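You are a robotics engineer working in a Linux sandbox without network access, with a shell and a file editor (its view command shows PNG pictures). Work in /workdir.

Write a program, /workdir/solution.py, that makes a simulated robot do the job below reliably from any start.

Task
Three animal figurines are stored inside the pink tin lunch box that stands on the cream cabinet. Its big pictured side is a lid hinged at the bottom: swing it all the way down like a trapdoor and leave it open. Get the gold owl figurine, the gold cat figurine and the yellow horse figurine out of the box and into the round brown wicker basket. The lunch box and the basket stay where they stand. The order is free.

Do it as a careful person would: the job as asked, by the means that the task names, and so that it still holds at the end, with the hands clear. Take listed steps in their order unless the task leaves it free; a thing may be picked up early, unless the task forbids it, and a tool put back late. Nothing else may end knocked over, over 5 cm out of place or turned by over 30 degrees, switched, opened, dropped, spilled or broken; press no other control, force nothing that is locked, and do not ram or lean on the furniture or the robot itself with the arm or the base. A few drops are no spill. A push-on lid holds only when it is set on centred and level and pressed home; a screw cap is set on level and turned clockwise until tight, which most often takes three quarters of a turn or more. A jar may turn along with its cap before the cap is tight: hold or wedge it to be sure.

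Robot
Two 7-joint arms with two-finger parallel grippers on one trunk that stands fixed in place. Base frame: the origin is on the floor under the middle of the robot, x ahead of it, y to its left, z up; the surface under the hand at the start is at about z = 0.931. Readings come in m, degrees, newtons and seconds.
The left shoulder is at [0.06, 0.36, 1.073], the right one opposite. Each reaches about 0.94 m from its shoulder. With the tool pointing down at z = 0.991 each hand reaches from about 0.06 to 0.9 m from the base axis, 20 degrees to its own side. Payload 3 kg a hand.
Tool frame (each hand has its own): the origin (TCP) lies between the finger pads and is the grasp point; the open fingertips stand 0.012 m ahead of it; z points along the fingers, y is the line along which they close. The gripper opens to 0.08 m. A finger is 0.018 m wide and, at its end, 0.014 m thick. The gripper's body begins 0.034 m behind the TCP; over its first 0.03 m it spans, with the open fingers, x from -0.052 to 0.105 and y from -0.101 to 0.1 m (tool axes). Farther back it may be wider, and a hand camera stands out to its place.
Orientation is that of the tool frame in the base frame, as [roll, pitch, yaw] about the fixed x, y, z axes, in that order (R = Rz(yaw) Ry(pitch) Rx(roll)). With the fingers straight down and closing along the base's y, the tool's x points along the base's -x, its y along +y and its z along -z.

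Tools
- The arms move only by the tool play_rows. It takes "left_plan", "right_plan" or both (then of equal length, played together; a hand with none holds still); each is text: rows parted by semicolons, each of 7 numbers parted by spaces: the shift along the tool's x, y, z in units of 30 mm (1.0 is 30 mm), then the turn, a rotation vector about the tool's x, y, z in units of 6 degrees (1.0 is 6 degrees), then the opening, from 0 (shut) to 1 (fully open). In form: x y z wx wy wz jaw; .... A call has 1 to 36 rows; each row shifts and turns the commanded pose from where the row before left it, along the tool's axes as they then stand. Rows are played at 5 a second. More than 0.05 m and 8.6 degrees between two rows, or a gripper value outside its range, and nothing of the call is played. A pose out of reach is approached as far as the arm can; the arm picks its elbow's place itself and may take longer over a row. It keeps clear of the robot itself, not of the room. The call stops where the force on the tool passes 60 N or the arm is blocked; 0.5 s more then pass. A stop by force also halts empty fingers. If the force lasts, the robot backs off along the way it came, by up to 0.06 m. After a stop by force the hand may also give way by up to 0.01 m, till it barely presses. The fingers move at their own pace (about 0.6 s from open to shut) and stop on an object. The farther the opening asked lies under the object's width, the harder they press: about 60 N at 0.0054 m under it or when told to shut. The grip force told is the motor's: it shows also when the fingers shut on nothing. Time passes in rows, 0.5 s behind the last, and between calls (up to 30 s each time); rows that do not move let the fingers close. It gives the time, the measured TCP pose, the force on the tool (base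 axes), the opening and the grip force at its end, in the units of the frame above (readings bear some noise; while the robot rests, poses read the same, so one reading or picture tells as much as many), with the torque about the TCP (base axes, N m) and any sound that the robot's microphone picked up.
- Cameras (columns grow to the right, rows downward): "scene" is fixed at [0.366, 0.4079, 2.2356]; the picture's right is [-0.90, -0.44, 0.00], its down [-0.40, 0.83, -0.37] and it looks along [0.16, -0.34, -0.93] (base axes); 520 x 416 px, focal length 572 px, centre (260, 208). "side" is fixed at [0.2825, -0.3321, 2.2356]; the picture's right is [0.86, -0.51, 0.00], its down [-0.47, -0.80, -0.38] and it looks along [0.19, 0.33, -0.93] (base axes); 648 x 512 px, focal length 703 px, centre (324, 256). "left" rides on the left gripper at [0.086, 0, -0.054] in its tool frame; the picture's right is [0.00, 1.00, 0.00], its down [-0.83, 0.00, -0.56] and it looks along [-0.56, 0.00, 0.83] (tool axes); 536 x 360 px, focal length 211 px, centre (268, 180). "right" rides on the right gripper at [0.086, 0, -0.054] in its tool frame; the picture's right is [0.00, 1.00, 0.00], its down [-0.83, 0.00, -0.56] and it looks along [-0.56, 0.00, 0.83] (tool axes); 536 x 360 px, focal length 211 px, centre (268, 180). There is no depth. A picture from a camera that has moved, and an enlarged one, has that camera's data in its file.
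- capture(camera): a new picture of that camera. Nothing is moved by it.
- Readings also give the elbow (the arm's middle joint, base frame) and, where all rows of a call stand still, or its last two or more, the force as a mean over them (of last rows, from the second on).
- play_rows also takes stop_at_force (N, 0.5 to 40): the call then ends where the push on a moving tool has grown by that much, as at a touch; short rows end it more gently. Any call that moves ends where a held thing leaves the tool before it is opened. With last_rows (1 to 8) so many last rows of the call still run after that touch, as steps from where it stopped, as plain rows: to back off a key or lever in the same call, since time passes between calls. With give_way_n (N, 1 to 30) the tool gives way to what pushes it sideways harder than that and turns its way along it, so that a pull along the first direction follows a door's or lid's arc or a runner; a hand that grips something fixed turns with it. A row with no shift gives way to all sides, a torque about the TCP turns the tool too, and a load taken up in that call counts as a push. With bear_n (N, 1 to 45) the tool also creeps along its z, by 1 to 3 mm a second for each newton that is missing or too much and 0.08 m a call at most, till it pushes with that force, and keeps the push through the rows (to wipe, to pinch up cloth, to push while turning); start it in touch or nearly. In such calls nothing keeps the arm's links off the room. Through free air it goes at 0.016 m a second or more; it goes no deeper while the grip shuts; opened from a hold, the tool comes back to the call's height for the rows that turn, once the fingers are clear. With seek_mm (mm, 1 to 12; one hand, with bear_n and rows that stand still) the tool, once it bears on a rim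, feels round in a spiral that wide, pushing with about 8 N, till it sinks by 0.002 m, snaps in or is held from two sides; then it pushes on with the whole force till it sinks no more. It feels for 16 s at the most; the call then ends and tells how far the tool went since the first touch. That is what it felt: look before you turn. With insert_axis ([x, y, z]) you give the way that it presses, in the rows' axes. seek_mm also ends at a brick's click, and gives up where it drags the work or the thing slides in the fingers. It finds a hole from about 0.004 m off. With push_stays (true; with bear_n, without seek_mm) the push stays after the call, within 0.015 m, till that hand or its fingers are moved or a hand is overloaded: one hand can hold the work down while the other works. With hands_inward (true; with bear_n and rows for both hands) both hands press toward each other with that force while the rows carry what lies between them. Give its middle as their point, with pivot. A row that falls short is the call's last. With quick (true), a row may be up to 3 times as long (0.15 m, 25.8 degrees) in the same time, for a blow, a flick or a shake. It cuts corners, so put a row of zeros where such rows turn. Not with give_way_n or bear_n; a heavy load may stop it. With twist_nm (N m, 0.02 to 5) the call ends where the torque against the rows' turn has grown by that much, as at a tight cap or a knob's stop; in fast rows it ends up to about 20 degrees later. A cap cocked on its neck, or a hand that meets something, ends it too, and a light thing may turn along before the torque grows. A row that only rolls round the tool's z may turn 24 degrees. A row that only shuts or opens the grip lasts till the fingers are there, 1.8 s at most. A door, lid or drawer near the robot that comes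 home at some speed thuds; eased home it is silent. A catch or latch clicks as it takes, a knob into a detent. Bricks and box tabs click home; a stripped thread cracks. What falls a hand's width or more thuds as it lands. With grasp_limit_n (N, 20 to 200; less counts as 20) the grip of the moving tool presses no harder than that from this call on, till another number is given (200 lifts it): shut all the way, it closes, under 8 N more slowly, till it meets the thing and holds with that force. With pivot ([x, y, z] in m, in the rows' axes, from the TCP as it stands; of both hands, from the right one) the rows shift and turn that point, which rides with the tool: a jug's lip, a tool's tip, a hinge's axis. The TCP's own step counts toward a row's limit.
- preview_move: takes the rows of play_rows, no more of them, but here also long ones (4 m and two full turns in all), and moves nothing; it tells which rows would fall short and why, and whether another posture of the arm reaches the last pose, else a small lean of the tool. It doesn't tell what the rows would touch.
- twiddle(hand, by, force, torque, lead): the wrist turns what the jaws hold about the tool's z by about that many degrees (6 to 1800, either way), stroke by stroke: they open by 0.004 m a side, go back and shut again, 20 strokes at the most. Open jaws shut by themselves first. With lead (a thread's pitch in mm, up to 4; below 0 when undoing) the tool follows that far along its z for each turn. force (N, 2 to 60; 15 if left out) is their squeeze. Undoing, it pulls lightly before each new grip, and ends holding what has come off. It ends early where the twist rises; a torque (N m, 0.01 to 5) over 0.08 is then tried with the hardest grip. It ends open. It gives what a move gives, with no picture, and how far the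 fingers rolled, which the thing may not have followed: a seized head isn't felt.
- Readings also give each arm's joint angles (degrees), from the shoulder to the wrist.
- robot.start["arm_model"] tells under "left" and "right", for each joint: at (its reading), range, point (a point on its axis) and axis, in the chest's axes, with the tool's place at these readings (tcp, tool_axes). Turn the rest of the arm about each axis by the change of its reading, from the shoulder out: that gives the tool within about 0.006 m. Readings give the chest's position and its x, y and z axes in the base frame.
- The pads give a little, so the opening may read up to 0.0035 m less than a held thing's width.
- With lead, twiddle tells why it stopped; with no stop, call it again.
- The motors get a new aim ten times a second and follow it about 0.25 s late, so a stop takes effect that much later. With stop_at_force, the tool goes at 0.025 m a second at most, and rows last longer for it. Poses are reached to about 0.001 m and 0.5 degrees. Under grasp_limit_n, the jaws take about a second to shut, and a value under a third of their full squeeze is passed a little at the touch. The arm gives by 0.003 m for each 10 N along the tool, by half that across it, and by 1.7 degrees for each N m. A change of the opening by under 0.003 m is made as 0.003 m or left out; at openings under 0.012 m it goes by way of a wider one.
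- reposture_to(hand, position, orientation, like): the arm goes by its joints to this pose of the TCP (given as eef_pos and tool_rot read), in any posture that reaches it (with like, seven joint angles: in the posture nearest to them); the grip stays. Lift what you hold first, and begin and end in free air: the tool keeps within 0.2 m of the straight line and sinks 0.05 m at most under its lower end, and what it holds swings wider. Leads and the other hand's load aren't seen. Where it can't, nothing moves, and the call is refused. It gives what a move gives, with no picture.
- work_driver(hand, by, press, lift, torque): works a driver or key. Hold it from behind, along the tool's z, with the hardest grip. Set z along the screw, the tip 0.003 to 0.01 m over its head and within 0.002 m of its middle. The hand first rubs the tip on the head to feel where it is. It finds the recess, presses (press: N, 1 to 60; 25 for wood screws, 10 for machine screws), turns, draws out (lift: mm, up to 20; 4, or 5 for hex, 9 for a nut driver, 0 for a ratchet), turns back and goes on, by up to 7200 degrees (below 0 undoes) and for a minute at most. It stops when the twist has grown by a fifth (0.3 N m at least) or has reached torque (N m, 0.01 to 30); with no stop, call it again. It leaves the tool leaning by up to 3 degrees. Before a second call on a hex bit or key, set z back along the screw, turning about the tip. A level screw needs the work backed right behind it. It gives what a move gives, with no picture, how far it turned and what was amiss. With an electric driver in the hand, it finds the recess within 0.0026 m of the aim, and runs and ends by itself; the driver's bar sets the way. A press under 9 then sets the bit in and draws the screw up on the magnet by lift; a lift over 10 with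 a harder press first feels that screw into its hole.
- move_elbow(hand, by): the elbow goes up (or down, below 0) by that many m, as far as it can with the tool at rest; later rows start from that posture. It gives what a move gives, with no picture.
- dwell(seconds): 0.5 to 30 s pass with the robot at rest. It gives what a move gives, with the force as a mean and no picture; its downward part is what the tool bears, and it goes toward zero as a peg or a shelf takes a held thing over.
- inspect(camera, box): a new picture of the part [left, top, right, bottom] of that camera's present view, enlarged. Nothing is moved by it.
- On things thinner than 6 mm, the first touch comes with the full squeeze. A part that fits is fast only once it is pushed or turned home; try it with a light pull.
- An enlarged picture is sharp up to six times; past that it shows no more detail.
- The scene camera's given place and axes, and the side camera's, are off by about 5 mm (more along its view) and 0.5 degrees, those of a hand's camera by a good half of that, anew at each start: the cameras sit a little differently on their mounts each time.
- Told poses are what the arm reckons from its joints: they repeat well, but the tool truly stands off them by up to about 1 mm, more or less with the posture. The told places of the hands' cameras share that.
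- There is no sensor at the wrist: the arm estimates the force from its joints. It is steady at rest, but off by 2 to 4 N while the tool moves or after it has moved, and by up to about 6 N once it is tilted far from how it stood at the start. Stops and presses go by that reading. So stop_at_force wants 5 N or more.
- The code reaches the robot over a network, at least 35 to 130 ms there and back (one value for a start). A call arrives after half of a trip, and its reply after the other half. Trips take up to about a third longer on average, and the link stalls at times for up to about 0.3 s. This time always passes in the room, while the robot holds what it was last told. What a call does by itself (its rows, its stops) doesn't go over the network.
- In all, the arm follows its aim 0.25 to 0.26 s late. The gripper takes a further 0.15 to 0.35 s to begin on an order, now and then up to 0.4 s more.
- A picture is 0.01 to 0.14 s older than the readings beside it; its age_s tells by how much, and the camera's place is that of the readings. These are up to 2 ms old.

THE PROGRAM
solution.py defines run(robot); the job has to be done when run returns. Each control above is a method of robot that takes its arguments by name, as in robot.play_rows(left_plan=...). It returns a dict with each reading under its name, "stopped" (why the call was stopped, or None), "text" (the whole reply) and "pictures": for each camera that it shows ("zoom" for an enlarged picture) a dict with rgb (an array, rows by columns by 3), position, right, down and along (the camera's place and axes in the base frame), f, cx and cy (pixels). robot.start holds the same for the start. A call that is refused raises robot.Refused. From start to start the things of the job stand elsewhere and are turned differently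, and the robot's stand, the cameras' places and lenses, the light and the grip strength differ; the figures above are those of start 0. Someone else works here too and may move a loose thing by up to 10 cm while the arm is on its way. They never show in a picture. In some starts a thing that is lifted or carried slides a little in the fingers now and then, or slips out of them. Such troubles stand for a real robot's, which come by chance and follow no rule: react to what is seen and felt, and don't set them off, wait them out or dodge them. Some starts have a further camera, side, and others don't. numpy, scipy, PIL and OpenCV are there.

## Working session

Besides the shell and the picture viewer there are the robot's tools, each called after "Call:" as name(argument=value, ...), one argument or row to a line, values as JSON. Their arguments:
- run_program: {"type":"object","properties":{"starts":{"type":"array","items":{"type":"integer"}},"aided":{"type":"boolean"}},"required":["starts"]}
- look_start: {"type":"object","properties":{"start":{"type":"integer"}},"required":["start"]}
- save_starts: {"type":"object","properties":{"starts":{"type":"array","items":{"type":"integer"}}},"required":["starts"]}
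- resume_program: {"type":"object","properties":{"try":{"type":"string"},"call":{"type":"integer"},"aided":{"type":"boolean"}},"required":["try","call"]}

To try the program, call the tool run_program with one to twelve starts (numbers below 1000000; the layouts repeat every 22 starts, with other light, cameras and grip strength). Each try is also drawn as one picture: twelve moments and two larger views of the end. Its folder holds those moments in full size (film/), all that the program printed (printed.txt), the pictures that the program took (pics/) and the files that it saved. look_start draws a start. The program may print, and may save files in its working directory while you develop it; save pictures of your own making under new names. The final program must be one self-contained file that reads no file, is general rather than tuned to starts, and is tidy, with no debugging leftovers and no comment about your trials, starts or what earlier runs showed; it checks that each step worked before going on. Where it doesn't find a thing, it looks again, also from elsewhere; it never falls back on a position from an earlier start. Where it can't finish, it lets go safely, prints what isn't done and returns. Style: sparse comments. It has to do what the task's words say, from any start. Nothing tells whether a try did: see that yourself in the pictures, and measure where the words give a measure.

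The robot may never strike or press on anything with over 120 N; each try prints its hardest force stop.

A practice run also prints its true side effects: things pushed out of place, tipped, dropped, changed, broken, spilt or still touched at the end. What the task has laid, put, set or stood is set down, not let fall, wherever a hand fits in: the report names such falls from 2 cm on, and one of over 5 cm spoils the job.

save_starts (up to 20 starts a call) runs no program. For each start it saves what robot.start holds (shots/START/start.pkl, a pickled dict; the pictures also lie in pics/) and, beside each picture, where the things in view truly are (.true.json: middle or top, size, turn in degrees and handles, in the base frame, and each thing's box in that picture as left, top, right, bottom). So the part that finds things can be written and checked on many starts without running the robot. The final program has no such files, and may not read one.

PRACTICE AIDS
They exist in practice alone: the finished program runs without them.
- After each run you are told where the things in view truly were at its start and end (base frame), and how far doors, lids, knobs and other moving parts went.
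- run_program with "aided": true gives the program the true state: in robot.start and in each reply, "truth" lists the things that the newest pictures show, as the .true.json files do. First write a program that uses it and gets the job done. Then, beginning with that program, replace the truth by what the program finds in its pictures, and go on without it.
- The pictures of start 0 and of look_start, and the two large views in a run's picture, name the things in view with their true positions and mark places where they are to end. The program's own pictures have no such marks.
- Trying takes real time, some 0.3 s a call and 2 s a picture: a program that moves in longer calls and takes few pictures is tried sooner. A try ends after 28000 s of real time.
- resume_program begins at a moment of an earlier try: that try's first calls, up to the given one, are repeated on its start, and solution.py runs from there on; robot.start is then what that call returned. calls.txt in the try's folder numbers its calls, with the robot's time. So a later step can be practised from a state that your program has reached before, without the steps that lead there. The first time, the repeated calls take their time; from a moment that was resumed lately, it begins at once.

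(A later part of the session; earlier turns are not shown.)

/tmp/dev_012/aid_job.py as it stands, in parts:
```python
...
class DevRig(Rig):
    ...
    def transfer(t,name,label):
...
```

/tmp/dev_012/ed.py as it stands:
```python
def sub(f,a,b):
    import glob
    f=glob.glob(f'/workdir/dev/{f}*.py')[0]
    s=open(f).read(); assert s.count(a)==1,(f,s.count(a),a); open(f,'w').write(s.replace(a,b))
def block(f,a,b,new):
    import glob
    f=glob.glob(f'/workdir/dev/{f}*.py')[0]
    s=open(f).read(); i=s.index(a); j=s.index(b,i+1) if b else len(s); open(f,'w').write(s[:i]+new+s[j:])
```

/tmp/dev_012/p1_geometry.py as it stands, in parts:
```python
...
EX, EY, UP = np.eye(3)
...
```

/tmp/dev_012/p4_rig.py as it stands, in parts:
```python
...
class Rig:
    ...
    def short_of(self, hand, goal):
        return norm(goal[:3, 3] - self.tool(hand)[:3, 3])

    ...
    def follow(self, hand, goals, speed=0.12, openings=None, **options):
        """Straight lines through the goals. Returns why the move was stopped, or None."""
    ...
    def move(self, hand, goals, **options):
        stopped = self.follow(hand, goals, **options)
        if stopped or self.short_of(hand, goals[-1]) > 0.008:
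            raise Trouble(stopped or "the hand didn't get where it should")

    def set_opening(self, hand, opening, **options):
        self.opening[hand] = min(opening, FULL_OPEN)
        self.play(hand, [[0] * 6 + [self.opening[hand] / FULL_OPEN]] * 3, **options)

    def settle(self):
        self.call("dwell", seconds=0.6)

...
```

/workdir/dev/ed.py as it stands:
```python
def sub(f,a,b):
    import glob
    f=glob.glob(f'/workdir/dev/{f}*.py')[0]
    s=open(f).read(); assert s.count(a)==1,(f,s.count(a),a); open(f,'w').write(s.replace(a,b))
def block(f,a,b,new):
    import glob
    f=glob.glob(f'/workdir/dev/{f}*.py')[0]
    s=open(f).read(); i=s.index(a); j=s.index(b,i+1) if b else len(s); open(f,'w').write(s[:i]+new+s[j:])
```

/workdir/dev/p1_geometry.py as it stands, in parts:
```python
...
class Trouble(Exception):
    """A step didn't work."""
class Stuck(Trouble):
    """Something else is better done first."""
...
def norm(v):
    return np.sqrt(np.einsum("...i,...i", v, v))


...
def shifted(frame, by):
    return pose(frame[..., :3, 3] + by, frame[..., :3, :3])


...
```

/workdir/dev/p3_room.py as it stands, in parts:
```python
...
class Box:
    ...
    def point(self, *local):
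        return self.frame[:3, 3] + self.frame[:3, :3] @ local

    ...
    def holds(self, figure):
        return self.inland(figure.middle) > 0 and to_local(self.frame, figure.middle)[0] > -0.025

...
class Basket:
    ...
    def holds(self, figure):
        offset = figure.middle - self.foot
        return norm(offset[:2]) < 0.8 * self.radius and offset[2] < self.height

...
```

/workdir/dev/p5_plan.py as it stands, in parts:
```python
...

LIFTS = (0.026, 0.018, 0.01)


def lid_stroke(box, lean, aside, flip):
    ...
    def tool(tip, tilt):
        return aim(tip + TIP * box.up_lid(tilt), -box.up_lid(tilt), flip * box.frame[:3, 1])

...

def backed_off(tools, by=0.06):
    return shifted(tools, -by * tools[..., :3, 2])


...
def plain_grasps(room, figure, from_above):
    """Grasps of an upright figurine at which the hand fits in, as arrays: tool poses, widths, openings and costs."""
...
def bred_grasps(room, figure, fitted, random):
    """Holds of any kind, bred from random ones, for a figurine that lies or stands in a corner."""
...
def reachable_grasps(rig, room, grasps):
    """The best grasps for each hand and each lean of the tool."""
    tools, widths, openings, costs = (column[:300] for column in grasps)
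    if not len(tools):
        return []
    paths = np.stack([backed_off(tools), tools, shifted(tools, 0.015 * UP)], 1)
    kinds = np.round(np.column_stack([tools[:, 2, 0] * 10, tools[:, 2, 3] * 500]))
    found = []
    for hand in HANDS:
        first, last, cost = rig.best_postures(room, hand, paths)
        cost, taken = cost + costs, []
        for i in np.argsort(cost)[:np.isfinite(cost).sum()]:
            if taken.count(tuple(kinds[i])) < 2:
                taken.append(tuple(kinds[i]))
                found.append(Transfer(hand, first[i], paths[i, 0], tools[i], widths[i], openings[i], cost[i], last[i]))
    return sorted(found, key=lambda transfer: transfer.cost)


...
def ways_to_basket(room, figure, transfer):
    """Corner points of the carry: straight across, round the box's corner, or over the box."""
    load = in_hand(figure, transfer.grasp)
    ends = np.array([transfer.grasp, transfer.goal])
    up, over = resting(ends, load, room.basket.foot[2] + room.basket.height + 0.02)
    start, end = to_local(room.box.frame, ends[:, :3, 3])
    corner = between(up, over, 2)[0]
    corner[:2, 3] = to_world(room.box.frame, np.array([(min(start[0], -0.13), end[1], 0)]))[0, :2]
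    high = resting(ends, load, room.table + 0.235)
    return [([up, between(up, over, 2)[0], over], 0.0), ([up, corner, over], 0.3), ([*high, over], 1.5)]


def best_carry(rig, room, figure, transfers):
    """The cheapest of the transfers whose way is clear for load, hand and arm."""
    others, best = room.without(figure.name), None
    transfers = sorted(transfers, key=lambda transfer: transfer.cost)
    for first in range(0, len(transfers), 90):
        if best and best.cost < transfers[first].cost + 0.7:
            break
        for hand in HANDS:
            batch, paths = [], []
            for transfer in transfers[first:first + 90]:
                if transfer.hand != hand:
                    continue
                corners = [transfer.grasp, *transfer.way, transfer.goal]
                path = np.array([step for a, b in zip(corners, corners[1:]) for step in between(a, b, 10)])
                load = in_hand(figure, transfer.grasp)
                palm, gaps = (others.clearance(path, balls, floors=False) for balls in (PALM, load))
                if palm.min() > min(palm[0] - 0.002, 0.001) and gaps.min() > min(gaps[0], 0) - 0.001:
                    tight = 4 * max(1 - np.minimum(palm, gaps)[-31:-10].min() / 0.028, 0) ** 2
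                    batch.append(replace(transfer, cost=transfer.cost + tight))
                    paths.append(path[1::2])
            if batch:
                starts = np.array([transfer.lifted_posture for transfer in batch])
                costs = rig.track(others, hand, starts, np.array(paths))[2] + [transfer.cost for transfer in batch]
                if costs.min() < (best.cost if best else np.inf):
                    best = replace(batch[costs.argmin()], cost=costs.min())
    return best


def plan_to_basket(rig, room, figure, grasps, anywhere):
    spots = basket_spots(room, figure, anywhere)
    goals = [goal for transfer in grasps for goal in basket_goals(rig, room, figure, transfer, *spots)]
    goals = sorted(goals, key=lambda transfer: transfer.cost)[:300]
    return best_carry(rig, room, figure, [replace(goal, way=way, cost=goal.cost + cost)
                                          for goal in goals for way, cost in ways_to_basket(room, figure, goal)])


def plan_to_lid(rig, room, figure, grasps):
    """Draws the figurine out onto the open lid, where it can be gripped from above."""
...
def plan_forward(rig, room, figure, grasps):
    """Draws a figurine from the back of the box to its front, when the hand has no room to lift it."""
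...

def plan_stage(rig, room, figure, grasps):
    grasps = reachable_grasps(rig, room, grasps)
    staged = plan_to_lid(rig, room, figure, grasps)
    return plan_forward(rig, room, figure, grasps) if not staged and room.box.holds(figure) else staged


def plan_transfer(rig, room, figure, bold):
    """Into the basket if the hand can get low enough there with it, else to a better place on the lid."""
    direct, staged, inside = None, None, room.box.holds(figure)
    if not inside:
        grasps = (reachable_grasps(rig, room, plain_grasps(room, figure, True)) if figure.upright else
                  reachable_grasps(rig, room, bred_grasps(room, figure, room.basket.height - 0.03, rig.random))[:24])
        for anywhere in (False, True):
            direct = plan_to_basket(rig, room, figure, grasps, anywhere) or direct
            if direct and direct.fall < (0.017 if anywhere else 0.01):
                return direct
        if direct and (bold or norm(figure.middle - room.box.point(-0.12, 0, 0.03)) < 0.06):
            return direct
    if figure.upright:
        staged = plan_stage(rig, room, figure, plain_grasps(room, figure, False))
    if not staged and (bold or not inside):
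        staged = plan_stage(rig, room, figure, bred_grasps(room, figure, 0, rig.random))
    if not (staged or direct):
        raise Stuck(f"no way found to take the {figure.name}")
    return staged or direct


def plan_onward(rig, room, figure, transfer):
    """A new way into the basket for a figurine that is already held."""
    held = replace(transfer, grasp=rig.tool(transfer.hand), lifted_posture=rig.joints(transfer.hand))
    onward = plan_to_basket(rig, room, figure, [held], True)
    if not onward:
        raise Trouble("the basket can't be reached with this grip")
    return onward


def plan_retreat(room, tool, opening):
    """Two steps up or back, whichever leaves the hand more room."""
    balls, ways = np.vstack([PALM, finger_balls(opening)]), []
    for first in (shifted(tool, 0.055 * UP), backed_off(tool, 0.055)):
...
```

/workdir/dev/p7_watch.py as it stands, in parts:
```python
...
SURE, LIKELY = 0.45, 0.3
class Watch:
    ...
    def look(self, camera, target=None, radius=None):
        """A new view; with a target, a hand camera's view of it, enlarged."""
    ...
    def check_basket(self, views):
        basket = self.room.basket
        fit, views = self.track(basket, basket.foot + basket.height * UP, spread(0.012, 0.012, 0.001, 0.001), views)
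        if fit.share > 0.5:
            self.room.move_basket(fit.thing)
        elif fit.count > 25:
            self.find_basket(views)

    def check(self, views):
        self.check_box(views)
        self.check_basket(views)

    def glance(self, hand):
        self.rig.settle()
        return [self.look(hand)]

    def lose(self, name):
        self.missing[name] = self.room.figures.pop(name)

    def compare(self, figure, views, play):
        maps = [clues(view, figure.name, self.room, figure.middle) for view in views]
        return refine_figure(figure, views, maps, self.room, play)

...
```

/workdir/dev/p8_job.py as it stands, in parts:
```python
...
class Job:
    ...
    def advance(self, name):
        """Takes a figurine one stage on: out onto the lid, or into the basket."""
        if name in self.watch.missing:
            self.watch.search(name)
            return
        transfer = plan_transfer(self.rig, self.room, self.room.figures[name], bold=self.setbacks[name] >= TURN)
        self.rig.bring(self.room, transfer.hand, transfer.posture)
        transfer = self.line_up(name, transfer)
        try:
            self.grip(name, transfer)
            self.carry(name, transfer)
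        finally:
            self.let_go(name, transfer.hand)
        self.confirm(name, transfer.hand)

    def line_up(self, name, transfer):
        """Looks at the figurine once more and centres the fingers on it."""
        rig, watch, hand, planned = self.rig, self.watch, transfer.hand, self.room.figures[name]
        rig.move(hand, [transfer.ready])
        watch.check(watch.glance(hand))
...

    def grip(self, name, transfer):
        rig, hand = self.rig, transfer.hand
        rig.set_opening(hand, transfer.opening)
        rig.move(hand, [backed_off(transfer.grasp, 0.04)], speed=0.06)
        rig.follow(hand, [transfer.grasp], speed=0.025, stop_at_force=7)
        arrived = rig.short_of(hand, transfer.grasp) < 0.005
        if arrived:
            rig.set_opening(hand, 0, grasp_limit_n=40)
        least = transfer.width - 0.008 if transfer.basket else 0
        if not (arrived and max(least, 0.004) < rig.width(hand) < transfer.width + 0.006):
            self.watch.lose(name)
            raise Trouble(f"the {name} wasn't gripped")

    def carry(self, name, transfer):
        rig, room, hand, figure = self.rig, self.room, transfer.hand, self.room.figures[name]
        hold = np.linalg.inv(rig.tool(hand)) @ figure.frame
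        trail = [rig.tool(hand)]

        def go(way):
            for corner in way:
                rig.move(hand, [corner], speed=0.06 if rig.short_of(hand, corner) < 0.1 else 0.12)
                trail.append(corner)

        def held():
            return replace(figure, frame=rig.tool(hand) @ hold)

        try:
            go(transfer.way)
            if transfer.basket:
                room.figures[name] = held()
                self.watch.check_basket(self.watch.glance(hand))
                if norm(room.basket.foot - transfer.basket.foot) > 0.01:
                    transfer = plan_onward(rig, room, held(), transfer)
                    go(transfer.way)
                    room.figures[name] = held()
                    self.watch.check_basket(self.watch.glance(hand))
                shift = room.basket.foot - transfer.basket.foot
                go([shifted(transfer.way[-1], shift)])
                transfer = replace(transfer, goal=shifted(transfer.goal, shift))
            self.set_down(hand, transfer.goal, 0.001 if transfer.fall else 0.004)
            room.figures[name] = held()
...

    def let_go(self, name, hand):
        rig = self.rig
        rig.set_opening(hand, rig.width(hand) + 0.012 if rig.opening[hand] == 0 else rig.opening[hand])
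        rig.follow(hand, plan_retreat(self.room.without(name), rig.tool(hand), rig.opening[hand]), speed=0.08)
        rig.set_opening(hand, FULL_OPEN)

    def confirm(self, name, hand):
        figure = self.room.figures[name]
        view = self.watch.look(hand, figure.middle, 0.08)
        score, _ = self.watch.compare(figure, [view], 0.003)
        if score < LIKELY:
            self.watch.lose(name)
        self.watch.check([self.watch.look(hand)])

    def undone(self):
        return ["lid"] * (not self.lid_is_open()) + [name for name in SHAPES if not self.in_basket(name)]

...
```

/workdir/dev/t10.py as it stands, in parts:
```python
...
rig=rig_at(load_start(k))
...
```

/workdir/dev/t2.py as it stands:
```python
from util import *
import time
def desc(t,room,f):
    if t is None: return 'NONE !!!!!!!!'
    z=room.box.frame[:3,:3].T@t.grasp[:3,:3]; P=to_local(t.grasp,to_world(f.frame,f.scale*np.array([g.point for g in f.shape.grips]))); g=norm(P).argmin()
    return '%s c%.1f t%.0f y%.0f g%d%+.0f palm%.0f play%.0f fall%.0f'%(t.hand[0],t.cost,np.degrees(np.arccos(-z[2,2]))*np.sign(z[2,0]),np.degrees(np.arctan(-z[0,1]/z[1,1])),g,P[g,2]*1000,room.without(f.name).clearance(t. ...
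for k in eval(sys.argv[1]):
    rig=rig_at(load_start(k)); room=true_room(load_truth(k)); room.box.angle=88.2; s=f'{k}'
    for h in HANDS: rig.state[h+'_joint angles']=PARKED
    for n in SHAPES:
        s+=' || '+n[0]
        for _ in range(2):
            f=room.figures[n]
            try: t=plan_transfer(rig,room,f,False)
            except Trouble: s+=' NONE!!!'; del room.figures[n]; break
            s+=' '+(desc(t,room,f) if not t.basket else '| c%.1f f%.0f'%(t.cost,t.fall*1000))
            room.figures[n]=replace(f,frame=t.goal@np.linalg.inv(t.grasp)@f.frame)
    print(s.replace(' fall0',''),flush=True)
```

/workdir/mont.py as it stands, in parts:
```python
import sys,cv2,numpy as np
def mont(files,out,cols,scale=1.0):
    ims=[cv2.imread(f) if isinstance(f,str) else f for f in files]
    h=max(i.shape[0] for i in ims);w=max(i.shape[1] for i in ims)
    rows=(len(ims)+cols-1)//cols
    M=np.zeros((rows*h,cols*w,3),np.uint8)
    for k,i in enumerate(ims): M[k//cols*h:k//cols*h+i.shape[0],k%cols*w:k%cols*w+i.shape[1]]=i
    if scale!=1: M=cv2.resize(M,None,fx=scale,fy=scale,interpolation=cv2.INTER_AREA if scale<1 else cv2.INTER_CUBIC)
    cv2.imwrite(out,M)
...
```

```bash
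cd /workdir && cat dev/pics.py dev/aid_common.py dev/summ.sh; ls dev runs; cat dev/t10.py; cat dev/t8.py; cat dev/t11.py
```

```text
import sys; sys.path.insert(0,'/workdir/dev')
from show import *
def room_of(d):
    r=d['room']; return Room(r['table'],r['box'] and Box(*r['box']),r['basket'] and Basket(*r['basket']),r['shelf'],{n:Figure(n,*f) for n,f in r['figures'].items()},r['top'],r['edges'])
def view_of(d):
    v=View(d['cam'],d['pic'],rig_of(d).balls_before(d['cam'])); v.frame=v.corrected(d['offset'])
    if d['white'] is not None: v.tones-=d['white']
    return v
if __name__=='__main__':
    L=[]
    for a in sys.argv[1:]:
        run,idx=a.split(':'); D=load_data(run)
        for i in map(int,idx.split(',')):
            d=D[i]; r=room_of(d); L.append((overlay(d['pic']['rgb'],view_of(d),[t for t in (r.box,r.basket,*r.figures.values()) if t],r),f"{run[-3:]} {i} {d['label'][:24]}"))
    sheet(L,'a',3 if len(L)!=4 else 2)
SHELF_TRUE={0:(-.292,.178),1:(-.228,.25),2:(-.128,.25),3:(-.179,.249),4:(-.286,.31),5:(-.134,.251),6:(-.124,.25),7:(-.336,.25),8:(-.291,.185),9:(-.252,.25),10:(-.137,.249),11:(-.357,.248),12:(-.285,.286),13:(-.258,.249),14:(-.287,.221),15:(-.131,.25),16:(-.185,.251),17:(-.29,.312),18:(-.294,.177),19:(-.374,.251),20:(-.253,.249),21:(-.29,.30)}
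PIV_TRUE=np.array([[0.733,0.187],[0.706,0.132],[0.592,0.171],[0.634,0.225],[0.778,0.037],[0.548,0.091],[0.603,0.111],[0.845,0.091],[0.716,0.277],[0.723,0.105],[0.585,0.215],[0.85,0.191],[0.773,0.083],[0.675,0.255],[0.778,0.08],[0.628,0.129],[0.663,0.125],[0.781,0.131],[0.699,0.279],[0.766,-0.334],[0.663,0.189],[0.723,0.061]])
def true_fig(n,t):
    sc=t['size'][2]/{'owl':0.084,'cat':0.0905,'horse':0.0765}[n]
    R=turn(UP,t['yaw']-90.0)
    p=np.array(t['centre']); p[2]=t['foot_top_z'][0]
    if n=='horse': p-=R[:,0]*0.008*sc
    return Figure(n,pose(p,R),sc)
def true_box(T):
    l=T['lunch box lid']; p=np.array(l['pivot']); ax=np.array(l['axis'])
    return Box(aim(p,UP,np.cross(UP,ax)),(T['lunch box']['foot_top_z'][1]-T['lunch box']['foot_top_z'][0])/0.2055 if 'lunch box' in T else 1.0,l['now'])
def true_room(T):
    box=true_box(T); b=T['wicker basket']; z=b['foot_top_z'][0]
    k=int(np.argmin(norm(PIV_TRUE-box.frame[:2,3])))
    return Room(z,box,Basket(np.array([*b['centre'][:2],z]),b['size'][0]/2,b['size'][2]),box.frame@pose(np.array([*SHELF_TRUE[k],0])),
                {n:true_fig(n,T[n+' figurine']) for n in SHAPES},shifted(box.frame,-0.005*UP),(SHELF_TRUE[k][0]-0.045,SHELF_TRUE[k][0]+0.495,SHELF_TRUE[k][1]-0.665))
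#!/bin/bash
for d in "$@"; do echo "== $d"; grep -v '^     \|^let_go [a-z]* [0-9]\|^grip [a-z]* [0-9]\|^line_up [a-z]* [0-9]\|^confirm\|^carry [a-z]* [0-9]\|^advance\|^best_fit\|^refit\|^plan_views\|^take_box\|^find_basket\|^find_furn\|^check\|^open_lid  [0-9]' $d/log.txt | cut -c1-170; done
dev:
aid_common.py
aid_job.py
base0.py
e1.py
e2.py
ed.py
errs.py
grips.py
harness.py
moves.py
p1_geometry.py
p2_arm.py
p3_room.py
p4_rig.py
p5_plan.py
p6_sight.py
p7_watch.py
p8_job.py
pics.py
shelf.py
show.py
summ.sh
t1.py
t10.py
t11.py
t12.py
t2.py
t3.py
t3b.py
t4.py
t5.py
t6.py
t7.py
t8.py
t9.py
track.py
util.py
x_depth.py
x_lid.py

runs:
003_start0
004_start0
005_start3
006_start3
007_start44
007_start49
007_start51
007_start52
007_start54
007_start56
007_start62
007_start63
008_start44
008_start51
009_start51
010_start45
010_start46
010_start51
010_start54
010_start62
010_start63
011_start45
011_start47
011_start51
011_start63
012_start48
012_start49
012_start50
012_start51
012_start52
012_start53
012_start55
012_start56
012_start57
012_start58
012_start59
012_start60
013_start52
013_start56
013_start58
013_start59
013_start60
013_start61
013_start64
013_start65
014_start60
015_start60
from util import *
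from t8 import gdesc
import time
k=int(sys.argv[1]); name=sys.argv[2]; sgn=int(sys.argv[3])
rig=rig_at(load_start(k))
for h in HANDS: rig.state[h+'_joint angles']=PARKED
for x,y in eval(sys.argv[4]):
    room=true_room(load_truth(k)); room.box.angle=88.2; f=room.figures[name]
    p=room.box.point(x/1000,sgn*y/1000,0); p[2]=f.frame[2,3]; g=f.shifted(p-f.frame[:3,3]); room.figures={name:g}; t0=time.time()
    try:
        t=plan_transfer(rig,room,g,True); P=to_local(t.grasp,to_world(g.frame,g.scale*np.array([q.point for q in g.shape.grips]))); i=norm(P).argmin()
        r='%s c%.1f pinch %.1f w%.3f gap %.4f g%d %s '%(t.hand[0],t.cost,pinch(g,t.grasp[None],0)[3][0],t.width,room.without(g.name).clearance(t.grasp,np.vstack([PALM,finger_balls(t.opening)])),i,(P[i]*1000).round())+gdesc(t.grasp,room)
    except Trouble as e: r='NONE !!!!'
    print(k,name,x,sgn*y,'%.0fs'%(time.time()-t0),r,flush=True)
from util import *
import time
def scenario(k,kind,rng):
    room=true_room(load_truth(k)); room.box.angle=88.2
    name=rng.choice(list(SHAPES)); f=room.figures[name]
    for n,a in zip([n for n in SHAPES if n!=name],(0,120)):
        room.figures[n]=replace(room.figures[n],frame=pose(room.basket.foot+0.032*heading(a)+0.005*UP,room.figures[n].frame[:3,:3]))
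    ST=stances(name,f.scale,kind in 'ABE')
    for _ in range(5000):
        if kind=='A': g=f.shifted(-f.frame[:3,3])
        else: g=ST[rng.integers(len(ST))]
        if kind in 'ABC': p=room.box.point(rng.uniform(0.0,0.07),rng.uniform(-.09,.09),0)
        else: p=room.box.point(rng.uniform(-0.25,0.05),rng.uniform(-.35,.17),0)
        p[2]=room.level(p); g=g.shifted(p); b=g.balls()
        if (room.without(name).distance(b[:,:3]+0.001*UP,floors=False)-b[:,3]).min()>0 and room.inland(p)>0.03 and not room.basket.holds(g) and (kind in 'ABC')==room.box.holds(g) and (kind not in 'AB' or to_local(room.box.frame,p)[0]>0.023): break
    room.figures[name]=g
    return room,g
def where(room,g): return '%s n%.3f v%+.3f dir%4.0f'%(g.name[0],*to_local(room.box.frame,g.middle)[:2],np.degrees(np.arctan2(*(room.box.frame[:3,:3].T@g.frame[:3,0 if g.upright else 2])[1::-1])))
def gdesc(t,room):
    z=room.box.frame[:3,:3].T@t[:3,:3]
    return 'tilt%3.0f xz%+.1f yaw%4.0f roll%3.0f h%.3f'%(np.degrees(np.arccos(-z[2,2])),z[2,0],np.degrees(np.arctan(-z[0,1]/z[1,1])),np.degrees(np.arcsin(z[2,1])),t[2,3]-room.table)
if __name__=='__main__':
  rig=rig_at(load_start(0))
  for h in HANDS: rig.state[h+'_joint angles']=PARKED
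  for kind in sys.argv[1]:
    for i in eval(sys.argv[2]):
        rng=np.random.default_rng(i+100); room,g=scenario(i%22,kind,rng); t0=time.time()
        try:
            t=plan_transfer(rig,room,g,True)
            r='%s %s c%.1f pinch %.1f w%.3f gap %.4f fall %.3f '%(t.hand[0],'BASKET' if t.basket else 'lid',t.cost,pinch(g,t.grasp[None],0)[3][0],t.width,room.without(g.name).clearance(t.grasp,np.vstack([PALM,finger_balls(t.opening)])),t.fall)+gdesc(t.grasp,room)
        except Trouble as e: r='NONE !!!!'
        print(kind,i,where(room,g),'%.0fs'%(time.time()-t0),r,flush=True)
from util import *
from t8 import gdesc
import time
k=int(sys.argv[1]); name=sys.argv[2]; sgn=int(sys.argv[3])
rig=rig_at(load_start(k))
for h in HANDS: rig.state[h+'_joint angles']=PARKED
for x,y in eval(sys.argv[4]):
    room=true_room(load_truth(k)); room.box.angle=88.2; f=room.figures[name]
    p=room.box.point(x/1000,sgn*y/1000,0); p[2]=f.frame[2,3]; g=f.shifted(p-f.frame[:3,3]); room.figures={name:g}; t0=time.time(); r=''
    for fit in (partial(pinch,g,0),partial(hook,g,room.box)):
        G=bred_grasps(room,g,fit,rig.random); R=reachable_grasps(rig,room,G)
        if not R: r+=' | NONE %s'%G[3][:1]; continue
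        t=R[0]; c=contacts(g,t.grasp[None]); i=int(t.grasp[:3,1]@room.box.frame[:3,0]<0)
        r+=' | c%.1f/%.1f gap %.1f %s '%(G[3][0],t.cost,1000*room.without(g.name).clearance(t.grasp,np.vstack([PALM,finger_balls(t.opening)])),(c[1][i,0,::2]*1000).round())+gdesc(t.grasp,room)
    print(name,x,sgn*y,r,flush=True)
```

```bash
cd /workdir/dev && cat > /tmp/e.py <<'EOF'
import sys; sys.path.insert(0,'/workdir/dev')
from ed import *
block('p5','def plan_stage(','def plan_onward(','''def plan_stage(rig, room, figure, grasps):
    grasps = reachable_grasps(rig, room, grasps)
    staged = plan_to_lid(rig, room, figure, grasps)
    return plan_forward(rig, room, figure, grasps) if not staged and room.box.holds(figure) else staged


def cost_of(transfer):
    return transfer.cost if transfer else np.inf


def plan_transfer(rig, room, figure, bold):
    """Into the basket if the hand can get low enough there with it, else to a better place on the lid."""
    def bred(hold, detail):
        return bred_grasps(room, figure, partial(hold, figure, detail), rig.random)

    direct, staged, inside = None, None, room.box.holds(figure)
    if not inside:
        grasps = (reachable_grasps(rig, room, plain_grasps(room, figure, True)) if figure.upright else
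                  reachable_grasps(rig, room, bred(pinch, room.basket.height - 0.03))[:24])
        for anywhere in (False, True):
            direct = plan_to_basket(rig, room, figure, grasps, anywhere) or direct
            if direct and direct.fall < (0.017 if anywhere else 0.01):
                return direct
        if direct and (bold or norm(figure.middle - room.box.point(-0.12, 0, 0.03)) < 0.06):
            return direct
    if figure.upright:
        staged = plan_stage(rig, room, figure, plain_grasps(room, figure, False))
    if cost_of(staged) > EASY:
        staged = min(staged, plan_stage(rig, room, figure, bred(pinch, 0)), key=cost_of)
    if inside and cost_of(staged) > EASY and not bold:
        raise Stuck(f"the {figure.name} is hard to get at")
    if inside and cost_of(staged) > RISKY:
        staged = plan_forward(rig, room, figure, reachable_grasps(rig, room, bred(hook, room.box))) or staged
    if not (staged or direct):
        raise Stuck(f"no way found to take the {figure.name}")
    return staged or direct


''')
sub('p5','LIFTS = (0.026, 0.018, 0.01)\n','LIFTS = (0.026, 0.018, 0.01)\nEASY, RISKY = 7, 13  # costs of a transfer\n')
import glob
f=glob.glob('/workdir/dev/p5*.py')[0]; s=open(f).read(); s=s.replace('key=lambda transfer: transfer.cost','key=cost_of'); open(f,'w').write(s)
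sub('p5','costs.min() < (best.cost if best else np.inf)','costs.min() < cost_of(best)')
sub('p5','if best and best.cost < transfers[first].cost + 0.7','if cost_of(best) < transfers[first].cost + 0.7')
sub('p5','''def cost_of(transfer):
    return transfer.cost if transfer else np.inf


''','')
sub('p5','def backed_off(','''def cost_of(transfer):
    return transfer.cost if transfer else np.inf


def backed_off(''')
sub('p5','room.basket.height + 0.02)','room.basket.height + 0.03)')
EOF
python /tmp/e.py; sed -i 's/pinch(g,t.grasp\[None\],0)/pinch(g,0,t.grasp[None])/' t8.py t10.py; cat util.py | head -20; cd .. && ./build.sh dev; cd dev; export OMP_NUM_THREADS=1; (timeout 550 python t2.py 'range(11)' > /tmp/a.txt 2>&1 & timeout 550 python t2.py 'range(11,22)' > /tmp/b.txt 2>&1 & wait); cat /tmp/a.txt /tmp/b.txt | cut -c1-260
```

```text
import json,glob,pickle,sys,os
sys.path.insert(0,'/workdir')
import numpy as np,cv2
from mont import mont
np.set_printoptions(precision=4, suppress=True, linewidth=200)
for f in sorted(glob.glob('/workdir/dev/p[0-9]*.py')): exec(compile(open(f).read(),f,'exec'))
exec(open('/workdir/dev/aid_common.py').read())
def load_truth(s):
    T={};B=[]
    for k in (s%22,s%22+22):
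        for f in glob.glob(f'/workdir/shots/{k}/pics/*.true.json'):
            for t in json.load(open(f))['things']:
                T[t['name']]=t
    return T
def load_start(s): return pickle.load(open(f'/workdir/shots/{s}/start.pkl','rb'))
def load_pic(f):
    f=f.replace('.png','').replace('.json','')
    c={k:np.array(v) if isinstance(v,list) else v for k,v in json.load(open(f+'.json')).items()}
    c['rgb']=cv2.imread(f+'.png')[...,::-1].copy(); return c
def proj(c,P):
2077 solution.py
0 || h l c3.1 t80 y-0 g0-2 palm12 play10 | c0.3 f0 || c r c2.9 t80 y-6 g0+1 palm11 play4 | c0.4 f0 || o l c3.5 t-50 y24 g0+1 palm10 play4 | c0.4 f0
1 || h l c2.2 t80 y0 g0+1 palm12 play10 | c0.4 f0 || c r c2.2 t80 y-9 g0-2 palm9 play4 | c0.4 f0 || o l c3.0 t80 y14 g0+1 palm9 play4 | c0.4 f0
2 || h l c1.0 t80 y-0 g0+1 palm14 play10 | c0.9 f0 || c r c2.4 t80 y-12 g0+1 palm9 play6 | c0.4 f0 || o l c2.4 t-50 y18 g0-2 palm9 play4 | c1.4 f0
3 || h r c0.7 t-45 y-1 g0-2 palm10 play10 | c1.0 f0 || c r c1.6 t-50 y-16 g0+1 palm9 play6 | c1.2 f0 || o l c2.7 t80 y14 g0+1 palm10 play6 | c3.0 f6
4 || h l c1.0 t80 y1 g0+1 palm14 play10 | c0.4 f0 || c r c1.4 t80 y-10 g0+1 palm9 play6 | c0.4 f0 || o l c2.6 t80 y12 g0+1 palm8 play4 | c0.3 f0
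5 || h l c0.8 t80 y0 g0-2 palm13 play10 | c0.3 f0 || c r c2.7 t80 y-11 g0+1 palm11 play4 | c0.4 f0 || o l c3.8 t80 y12 g0+1 palm10 play3 | c0.3 f0
6 || h r c1.0 t80 y-1 g0-2 palm12 play10 | c0.9 f0 || c r c1.7 t80 y-12 g0+1 palm11 play6 | c0.3 f0 || o l c2.6 t80 y11 g0+1 palm9 play4 | c1.4 f0
7 || h l c1.8 t80 y0 g0+1 palm11 play10 | c1.5 f0 || c l c2.7 t-50 y-18 g0+1 palm9 play6 | c0.6 f0 || o l c3.2 t80 y12 g0+1 palm9 play4 | c1.0 f0
8 || h l c3.9 t-50 y-1 g0+1 palm6 play10 | c0.7 f0 || c l c2.8 t-50 y-20 g0-2 palm9 play4 | c1.7 f0 || o l c3.7 t-50 y25 g0+1 palm8 play4 | c2.8 f6
9 || h r c0.7 t80 y-0 g0+1 palm15 play10 | c0.4 f0 || c r c2.4 t80 y-13 g0+1 palm9 play4 | c0.4 f0 || o l c3.6 t80 y9 g0+1 palm9 play3 | c1.0 f0
10 || h r c1.0 t80 y-0 g0+1 palm12 play10 | c2.1 f3 || c r c3.8 t80 y-10 g0+1 palm10 play3 | c2.5 f3 || o l c4.3 t80 y13 g0+1 palm9 play2 | c4.4 f12
11 || h l c2.3 t80 y-0 g0-2 palm12 play10 | c1.6 f0 || c l c2.6 t-50 y-21 g0-2 palm8 play4 | c1.1 f0 || o l c3.0 t-50 y24 g0+1 palm8 play4 | c1.9 f0
12 || h l c1.4 t80 y0 g0-2 palm11 play10 | c2.2 f3 || c r c2.1 t80 y-12 g0+1 palm11 play6 | c2.6 f6 || o l c2.9 t80 y11 g0+1 palm10 play4 | c5.0 f12
13 || h l c1.5 t80 y-0 g0-2 palm13 play10 | c0.3 f0 || c r c3.2 t-50 y-14 g0+1 palm9 play4 | c0.2 f0 || o l c3.0 t80 y16 g0+1 palm8 play4 | c0.7 f0
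14 || h l c1.1 t80 y0 g0-2 palm12 play10 | c0.4 f0 || c l c3.2 t-50 y-17 g0+1 palm11 play4 | c0.4 f0 || o l c3.2 t-50 y20 g0+1 palm11 play3 | c0.9 f0
15 || h r c1.0 t80 y0 g0+1 palm13 play10 | c0.9 f0 || c r c2.2 t80 y-15 g0+1 palm9 play6 | c0.3 f0 || o l c2.7 t80 y15 g0+1 palm8 play4 | c0.9 f0
16 || h r c1.0 t80 y1 g0-2 palm12 play10 | c0.4 f0 || c r c2.5 t80 y-14 g0+1 palm9 play4 | c0.3 f0 || o l c3.4 t80 y16 g0+1 palm8 play3 | c0.5 f0
17 || h l c1.5 t80 y-0 g0-2 palm10 play10 | c1.1 f0 || c l c2.4 t-50 y-16 g0+1 palm9 play6 | c1.6 f0 || o l c3.1 t80 y14 g0+1 palm9 play4 | c2.8 f6
18 || h l c4.1 t-50 y-0 g0-2 palm5 play10 | c0.3 f0 || c l c4.1 t-50 y-17 g0-2 palm9 play3 | c0.3 f0 || o l c4.4 t-50 y20 g0-2 palm9 play2 | c0.8 f0
19 || h r c0.6 t80 y0 g0-2 palm13 play10 | c0.9 f0 || c r c2.4 t80 y-14 g0+1 palm9 play4 | c0.3 f0 || o r c2.8 t80 y16 g0+1 palm9 play4 | c2.8 f0
20 || h l c1.6 t80 y0 g0-2 palm12 play10 | c0.3 f0 || c r c2.9 t80 y-15 g0+1 palm8 play4 | c0.3 f0 || o l c3.5 t80 y15 g0+1 palm8 play3 | c0.4 f0
21 || h l c0.5 t75 y-0 g0+1 palm7 play10 | c0.3 f0 || c r c3.7 t80 y-10 g0+1 palm11 play3 | c0.4 f0 || o l c4.5 t80 y12 g0+1 palm10 play2 | c0.3 f0
```

```bash
cd /workdir/dev && cat > /tmp/e.py <<'EOF'
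import sys; sys.path.insert(0,'/workdir/dev')
from ed import *
sub('p8','''        try:
            self.grip(name, transfer)
            self.carry(name, transfer)
        finally:
            self.let_go(name, transfer.hand)
        self.confirm(name, transfer.hand)
''','''        try:
            self.grip(name, transfer)
            self.carry(name, transfer)
        except Trouble:
            self.watch.lose(name)
            raise
        finally:
            self.let_go(name, transfer.hand)
        self.confirm(name, transfer)
''')
block('p8','    def grip(','    def let_go(','''    def grip(self, name, transfer):
        rig, hand = self.rig, transfer.hand
        rig.set_opening(hand, transfer.opening)
        rig.move(hand, [backed_off(transfer.grasp, 0.04)], speed=0.06)
        rig.follow(hand, [transfer.grasp], speed=0.025, stop_at_force=7)
        if rig.short_of(hand, transfer.grasp) > 0.005:
            raise Trouble(f"the hand didn't get to the {name}")
        if transfer.width:
            rig.set_opening(hand, 0, grasp_limit_n=40)
            least = transfer.width - 0.008 if transfer.basket else 0
            if not max(least, 0.004) < rig.width(hand) < transfer.width + 0.006:
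                raise Trouble(f"the {name} wasn't gripped")

    def carry(self, name, transfer):
        rig, room, hand, figure = self.rig, self.room, transfer.hand, self.room.figures[name]
        start, width, trail = rig.tool(hand), rig.width(hand), []

        def go(way):
            for corner in way:
                if abs(rig.width(hand) - width) > 0.003 and len(trail) < 2:
                    raise Trouble(f"the {name} slid in the fingers")
                rig.move(hand, [corner], speed=0.06 if rig.short_of(hand, corner) < 0.1 else 0.12)
                if transfer.basket:
                    trail.append(corner)

        def note_place():
            room.figures[name] = replace(figure, frame=rig.tool(hand) @ np.linalg.inv(start) @ figure.frame)

        def go_over_basket():
            go(transfer.way)
            note_place()
            self.watch.check_basket(self.watch.glance(hand))
            return room.basket.foot - transfer.basket.foot

        try:
            if transfer.basket:
                shift = go_over_basket()
                if norm(shift) > 0.01:
                    transfer = plan_onward(rig, room, room.figures[name], transfer)
                    shift = go_over_basket()
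                transfer = replace(transfer, way=[shifted(transfer.way[-1], shift)], goal=shifted(transfer.goal, shift))
            go(transfer.way)
            self.set_down(hand, transfer.goal, 0.001 if transfer.fall else 0.004)
        except Trouble:
            rig.settle()
            if rig.width(hand) > 0.003:
                rig.follow(hand, trail[::-1], speed=0.08)
                here = rig.tool(hand)
                rig.follow(hand, [shifted(here, (start[2, 3] - here[2, 3]) * UP)], stop_at_force=6)
            raise
        finally:
            note_place()

    def set_down(self, hand, goal, beyond):
        rig = self.rig
        for _ in range(3):
            before = rig.short_of(hand, goal)
            if before > 0.025:
                rig.follow(hand, [shifted(goal, 0.012 * UP)], speed=0.025, stop_at_force=7)
            if rig.width(hand) < 0.003:
                raise Trouble("the figurine slipped from the fingers")
            if rig.short_of(hand, goal) < 0.025:
                rig.follow(hand, [shifted(goal, -beyond * UP)], speed=0.012, stop_at_force=6)
                return
            if before - rig.short_of(hand, goal) < 0.006:
                break
        raise Trouble("something is in the way where the figurine should stand")

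''')
block('p8','    def confirm(','    def undone(','''    def confirm(self, name, transfer):
        figure = self.room.figures[name]
        score, _ = self.watch.compare(figure, [self.watch.look(transfer.hand, figure.middle, 0.08)], 0.003)
        if score < LIKELY or not transfer.width:
            self.watch.lose(name)
        self.watch.check([self.watch.look(transfer.hand)])

''')
EOF
python /tmp/e.py; cat show.py; grep -n "owl\|^examine" ../runs/013_start58/log.txt | grep -v "^ *[0-9]*:     " | tail -60 | cut -c1-200
```

```text
import sys; sys.path.insert(0,'/workdir/dev')
from util import *
def sheet(ims,out,cols=3,w=536,h=360):
    tiles=[]
    for im,lab in ims:
        k=min(w/im.shape[1],h/im.shape[0]); t=np.zeros((h,w,3),np.uint8); r=cv2.resize(im,None,fx=k,fy=k,interpolation=cv2.INTER_AREA if k<1 else cv2.INTER_LINEAR)[:h,:w]
        t[:r.shape[0],:r.shape[1]]=r; cv2.putText(t,lab,(3,14),0,0.5,(0,0,0),3); cv2.putText(t,lab,(3,14),0,0.5,(255,255,0),1); tiles.append(t)
    while len(tiles)%cols: tiles.append(np.zeros((h,w,3),np.uint8))
    cv2.imwrite('/workdir/v/'+out+'.png',np.vstack([np.hstack(tiles[i:i+cols]) for i in range(0,len(tiles),cols)])[...,::-1])
if __name__=='__main__':
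    D=load_data(sys.argv[1]); import re
    print([(i,d['label'],d['cam']) for i,d in enumerate(D)])
    sheet([(d['pic']['rgb'],f"{i} {d['label']} {d['cam']}") for i,d in enumerate(D) if re.match(sys.argv[2],d['label'])],'a',4,450,320)
1498:find_figure  1.9s 0.34 owl lying? est [ 0.96  -0.343  0.944] up -0.02 true [0.55, -0.16, 0.975] tilt 11
1499:examine (array([ 0.817, -0.208,  0.925]), 0.22) 5.1s [array([ 0.9744, -0.1539,  0.9384]), array([ 0.9603, -0.3434,  0.9444])]
1522:find_figure  2.0s 0.26 owl lying? est [ 0.972 -0.138  0.947] up -0.03 true [0.55, -0.16, 0.975] tilt 11
1523:examine (array([ 0.974, -0.154,  0.938]), 0.08) 8.1s [array([ 0.9942, -0.143 ,  0.9389])]
1543:find_figure  1.8s 0.22 owl lying? est [ 0.96  -0.386  0.945] up -0.09 true [0.55, -0.16, 0.975] tilt 11
1544:examine (array([ 0.96 , -0.343,  0.944]), 0.08) 4.8s []
1562:find_figure  1.9s 0.14 owl lying? est [0.752 0.304 0.961] up 1.00 true [0.55, -0.16, 0.975] tilt 11
1563:examine (array([0.582, 0.136, 0.925]), 0.22) 5.7s []
1582:find_figure  1.7s 0.50 owl lying? est [0.879 0.206 0.961] up 1.00 true [0.55, -0.16, 0.975] tilt 11
1583:examine (array([0.846, 0.113, 0.925]), 0.22) 7.2s [array([ 1.0026, -0.018 ,  0.9401]), array([0.8791, 0.2062, 0.9615])]
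1602:find_figure  2.1s 0.27 owl lying? est [0.991 0.034 0.946] up -0.03 true [0.55, -0.16, 0.975] tilt 11
1603:examine (array([ 1.003, -0.018,  0.94 ]), 0.08) 5.3s []
1624:find_figure  1.7s 0.15 owl lying? est [0.866 0.188 0.947] up -0.00 true [0.55, -0.16, 0.975] tilt 11
1625:examine (array([0.879, 0.206, 0.961]), 0.08) 5.4s []
1626:advance owl TROUBLE the owl wasn't found
1646:find_figure  1.9s 0.32 owl lying? est [ 0.559 -0.16   0.967] up 1.00 true [0.55, -0.16, 0.975] tilt 11
1647:examine (array([ 0.581, -0.148,  0.925]), 0.09) 6.9s [array([ 0.6056, -0.1187,  0.9663]), array([ 0.5592, -0.1596,  0.9667])]
1666:find_figure  1.9s 0.37 owl lying? est [ 0.548 -0.155  0.966] up 1.00 true [0.55, -0.16, 0.975] tilt 11
1667:examine (array([ 0.606, -0.119,  0.966]), 0.08) 7.2s [array([ 0.5481, -0.1547,  0.9663])]
1686:find_figure  2.0s 0.29 owl lying? est [ 0.558 -0.138  0.967] up 1.00 true [0.55, -0.16, 0.975] tilt 11
1687:examine (array([ 0.559, -0.16 ,  0.967]), 0.08) 7.6s [array([ 0.6013, -0.1169,  0.9659])]
1706:find_figure  1.9s 0.35 owl lying? est [ 0.554 -0.159  0.949] up -0.07 true [0.55, -0.16, 0.975] tilt 11
1707:examine (array([ 0.606, -0.117,  0.967]), 0.19) 9.2s [array([ 0.6063, -0.1195,  0.9664]), array([ 0.5545, -0.1591,  0.9491])]
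1726:find_figure  1.8s 0.32 owl lying? est [ 0.548 -0.16   0.966] up 1.00 true [0.55, -0.16, 0.975] tilt 11
1727:examine (array([ 0.606, -0.12 ,  0.966]), 0.08) 7.1s [array([ 0.5482, -0.1602,  0.9663])]
1743:find_figure  2.0s 0.31 owl lying? est [ 0.549 -0.162  0.967] up 1.00 true [0.55, -0.16, 0.975] tilt 11
1744:examine (array([ 0.554, -0.159,  0.949]), 0.08) 5.4s [array([ 0.6041, -0.1185,  0.9661]), array([ 0.549 , -0.1615,  0.9671])]
1763:find_figure  1.8s 0.19 owl lying? est [0.763 0.003 0.952] up -0.07 true [0.55, -0.16, 0.975] tilt 11
1764:examine (array([0.791, 0.081, 0.93 ]), 0.11) 4.9s []
1784:find_figure  2.0s 0.39 owl lying? est [ 0.554 -0.163  0.967] up 1.00 true [0.55, -0.16, 0.975] tilt 11
1785:examine (array([ 0.553, -0.185,  0.925]), 0.22) 7.2s [array([ 0.607 , -0.1234,  0.9659]), array([ 0.5539, -0.1634,  0.9669])]
1805:find_figure  1.9s 0.31 owl lying? est [ 0.546 -0.159  0.966] up 1.00 true [0.55, -0.16, 0.975] tilt 11
1806:examine (array([ 0.607, -0.123,  0.966]), 0.08) 7.2s [array([ 0.6058, -0.1199,  0.9663]), array([ 0.546 , -0.1586,  0.9664])]
1826:find_figure  2.3s 0.23 owl lying? est [ 0.598 -0.188  0.95 ] up -0.10 true [0.55, -0.16, 0.975] tilt 11
1827:examine (array([ 0.554, -0.163,  0.967]), 0.08) 12.4s []
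1845:find_figure  2.0s 0.34 owl lying? est [ 0.558 -0.158  0.967] up 1.00 true [0.55, -0.16, 0.975] tilt 11
1846:examine (array([ 0.587, -0.148,  0.925]), 0.09) 6.0s [array([ 0.6067, -0.121 ,  0.9668]), array([ 0.5581, -0.1583,  0.9668])]
1871:find_figure  2.1s 0.36 owl lying? est [ 0.548 -0.16   0.966] up 1.00 true [0.55, -0.16, 0.975] tilt 11
1872:examine (array([ 0.607, -0.121,  0.967]), 0.08) 10.5s [array([ 0.5485, -0.1596,  0.9662])]
1891:find_figure  2.3s 0.23 owl lying? est [ 0.584 -0.112  0.952] up -0.00 true [0.55, -0.16, 0.975] tilt 11
1892:examine (array([ 0.558, -0.158,  0.967]), 0.08) 7.6s []
1912:find_figure  1.9s 0.33 owl lying? est [ 0.547 -0.163  0.967] up 1.00 true [0.55, -0.16, 0.975] tilt 11
1913:examine (array([ 0.558, -0.16 ,  0.976]), 0.19) 11.1s [array([ 0.6011, -0.1263,  0.966 ]), array([ 0.5466, -0.1634,  0.9668])]
1929:find_figure  1.9s 0.29 owl lying? est [ 0.545 -0.164  0.967] up 1.00 true [0.55, -0.16, 0.975] tilt 11
1930:examine (array([ 0.601, -0.126,  0.966]), 0.08) 5.5s [array([ 0.6015, -0.1256,  0.9663])]
1949:find_figure  2.4s 0.20 owl lying? est [ 0.578 -0.122  0.95 ] up -0.03 true [0.55, -0.16, 0.975] tilt 11
1950:examine (array([ 0.547, -0.163,  0.967]), 0.08) 7.9s []
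1967:find_figure  2.2s 0.19 owl lying? est [0.784 0.141 0.95 ] up -0.06 true [0.55, -0.16, 0.975] tilt 11
1968:examine (array([0.796, 0.079, 0.93 ]), 0.11) 4.0s []
1990:find_figure  2.2s 0.32 owl lying? est [ 0.541 -0.162  0.967] up 1.00 true [0.55, -0.16, 0.975] tilt 11
1991:examine (array([ 0.553, -0.185,  0.925]), 0.22) 9.1s [array([ 0.5412, -0.162 ,  0.9665])]
2009:find_figure  2.2s 0.17 owl lying? est [ 0.577 -0.203  0.967] up 1.00 true [0.55, -0.16, 0.975] tilt 11
2010:examine (array([ 0.541, -0.162,  0.967]), 0.08) 3.9s []
2025:find_figure  2.3s 0.25 owl lying? est [ 0.968 -0.347  0.961] up 1.00 true [0.55, -0.16, 0.975] tilt 11
2026:examine (array([ 0.817, -0.208,  0.925]), 0.22) 3.4s []
2043:find_figure  2.1s 0.20 owl lying? est [0.742 0.157 0.951] up -0.11 true [0.55, -0.16, 0.975] tilt 11
2044:examine (array([0.582, 0.136, 0.925]), 0.22) 4.7s []
2065:find_figure  2.1s 0.19 owl lying? est [0.993 0.171 0.961] up 1.00 true [0.55, -0.16, 0.975] tilt 11
2066:examine (array([0.846, 0.113, 0.925]), 0.22) 10.8s []
2067:advance owl TROUBLE the owl wasn't found
```

```bash
cd /workdir && sed -n 1626,1690p runs/013_start58/log.txt | grep "pic\|find_fig" | cut -c1-150; tail -30 dev/util.py
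```

```text
     pic 416 right 
     pic 417 right zoom
     pic 418 right 
     pic 419 right zoom
     pic 420 scene 
     pic 421 side 
find_figure  2.3s 0.33 horse err [2.4 3.5 0.3] 4deg
find_figure  1.9s 0.32 owl lying? est [ 0.559 -0.16   0.967] up 1.00 true [0.55, -0.16, 0.975] tilt 11
     pic 422 right 
     pic 423 right zoom
     pic 424 right 
     pic 425 right zoom
     pic 426 scene 
     pic 427 side 
find_figure  2.5s 0.26 horse err [ 4.   2.5 -0.4] 6deg
find_figure  1.9s 0.37 owl lying? est [ 0.548 -0.155  0.966] up 1.00 true [0.55, -0.16, 0.975] tilt 11
     pic 428 right 
     pic 429 right zoom
     pic 430 right 
     pic 431 right zoom
     pic 432 scene 
     pic 433 side 
find_figure  2.6s 0.43 horse err [-1.7  3.6 -0.4] 1deg
find_figure  2.0s 0.29 owl lying? est [ 0.558 -0.138  0.967] up 1.00 true [0.55, -0.16, 0.975] tilt 11
     pic 434 right 
    return rig_at(st)
def overlay(rgb,view,things,room,k=1):
    im=cv2.resize((rgb*(0.55+0.45*view.free[...,None])).astype(np.uint8),None,fx=k,fy=k,interpolation=cv2.INTER_CUBIC)
    for t in things:
        s=t.outline(view.eye)[0][visible_strokes(t,view,room.with_thing(t)),0]
        for u in (view.project(s)+0.5)*k-0.5: cv2.circle(im,tuple((u*16).astype(int)),16,(0,255,255),-1,cv2.LINE_AA,4)
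    return im
def box_err(b,t): return np.r_[to_local(t.frame,b.frame[:3,3])*1000,twist(t.frame,b.frame)[2],(b.scale-t.scale)*100,b.angle-t.angle].round(1)
import re
CAM=[0.004,0.004,0.008,0.35,0.35,0.35]*2+[0.002,0.002,0.004,0.2,0.2,0.2]*2
RUNS=['006_start3']+[f'007_start{s}' for s in (44,49,51,52,56,62,63)]
def calibrated(run):
    "data with d['view'] white-balanced and calibrated against the true box"
    D=load_data(run); white={}
    for d in D:
        v=d['view']=View(d['cam'],d['pic'],rig_of(d).balls_before(d['cam']))
        if d['cam'] not in white: white[d['cam']]=v.commonest_tone(lattice(pose(0.93*UP),np.arange(0.4,0.85,0.015),np.arange(-0.4,0.3,0.015)))
        v.tones-=white[d['cam']]
    f=f'/tmp/cal_{run}.npy'
    if not os.path.exists(f):
        off=np.zeros((4,6)); cov=np.diag(np.r_[0.0007,0.0007,0.0007,0.5,0.003,0.3,CAM]**2)
        for pat in ('start|shut|gap','opened|inside|out_readyfull_horse','in_readyfull_horse','out_readyfull_cat','in_readyfull_cat','out_readyfull_owl'):
            X=[d for d in D if re.match(pat,d['label'])]
            if not X: continue
            room=true_room(X[-1]['truth']); c=np.diag(np.r_[0.0007,0.0007,0.0007,0.5,0.003,0.3,CAM]**2); c[6:,6:]=cov[6:,6:]
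            r=fit_edges(Fit(room.box,c,off),[d['view'] for d in X],room,(0.006,0.005,0.003,0.002,0.002)); cov,off=r.covariance,r.offsets
        np.save(f,off)
    off=np.load(f)
    for d in D: d['view'].frame=d['view'].corrected(off[d['view'].index])
    return D
```

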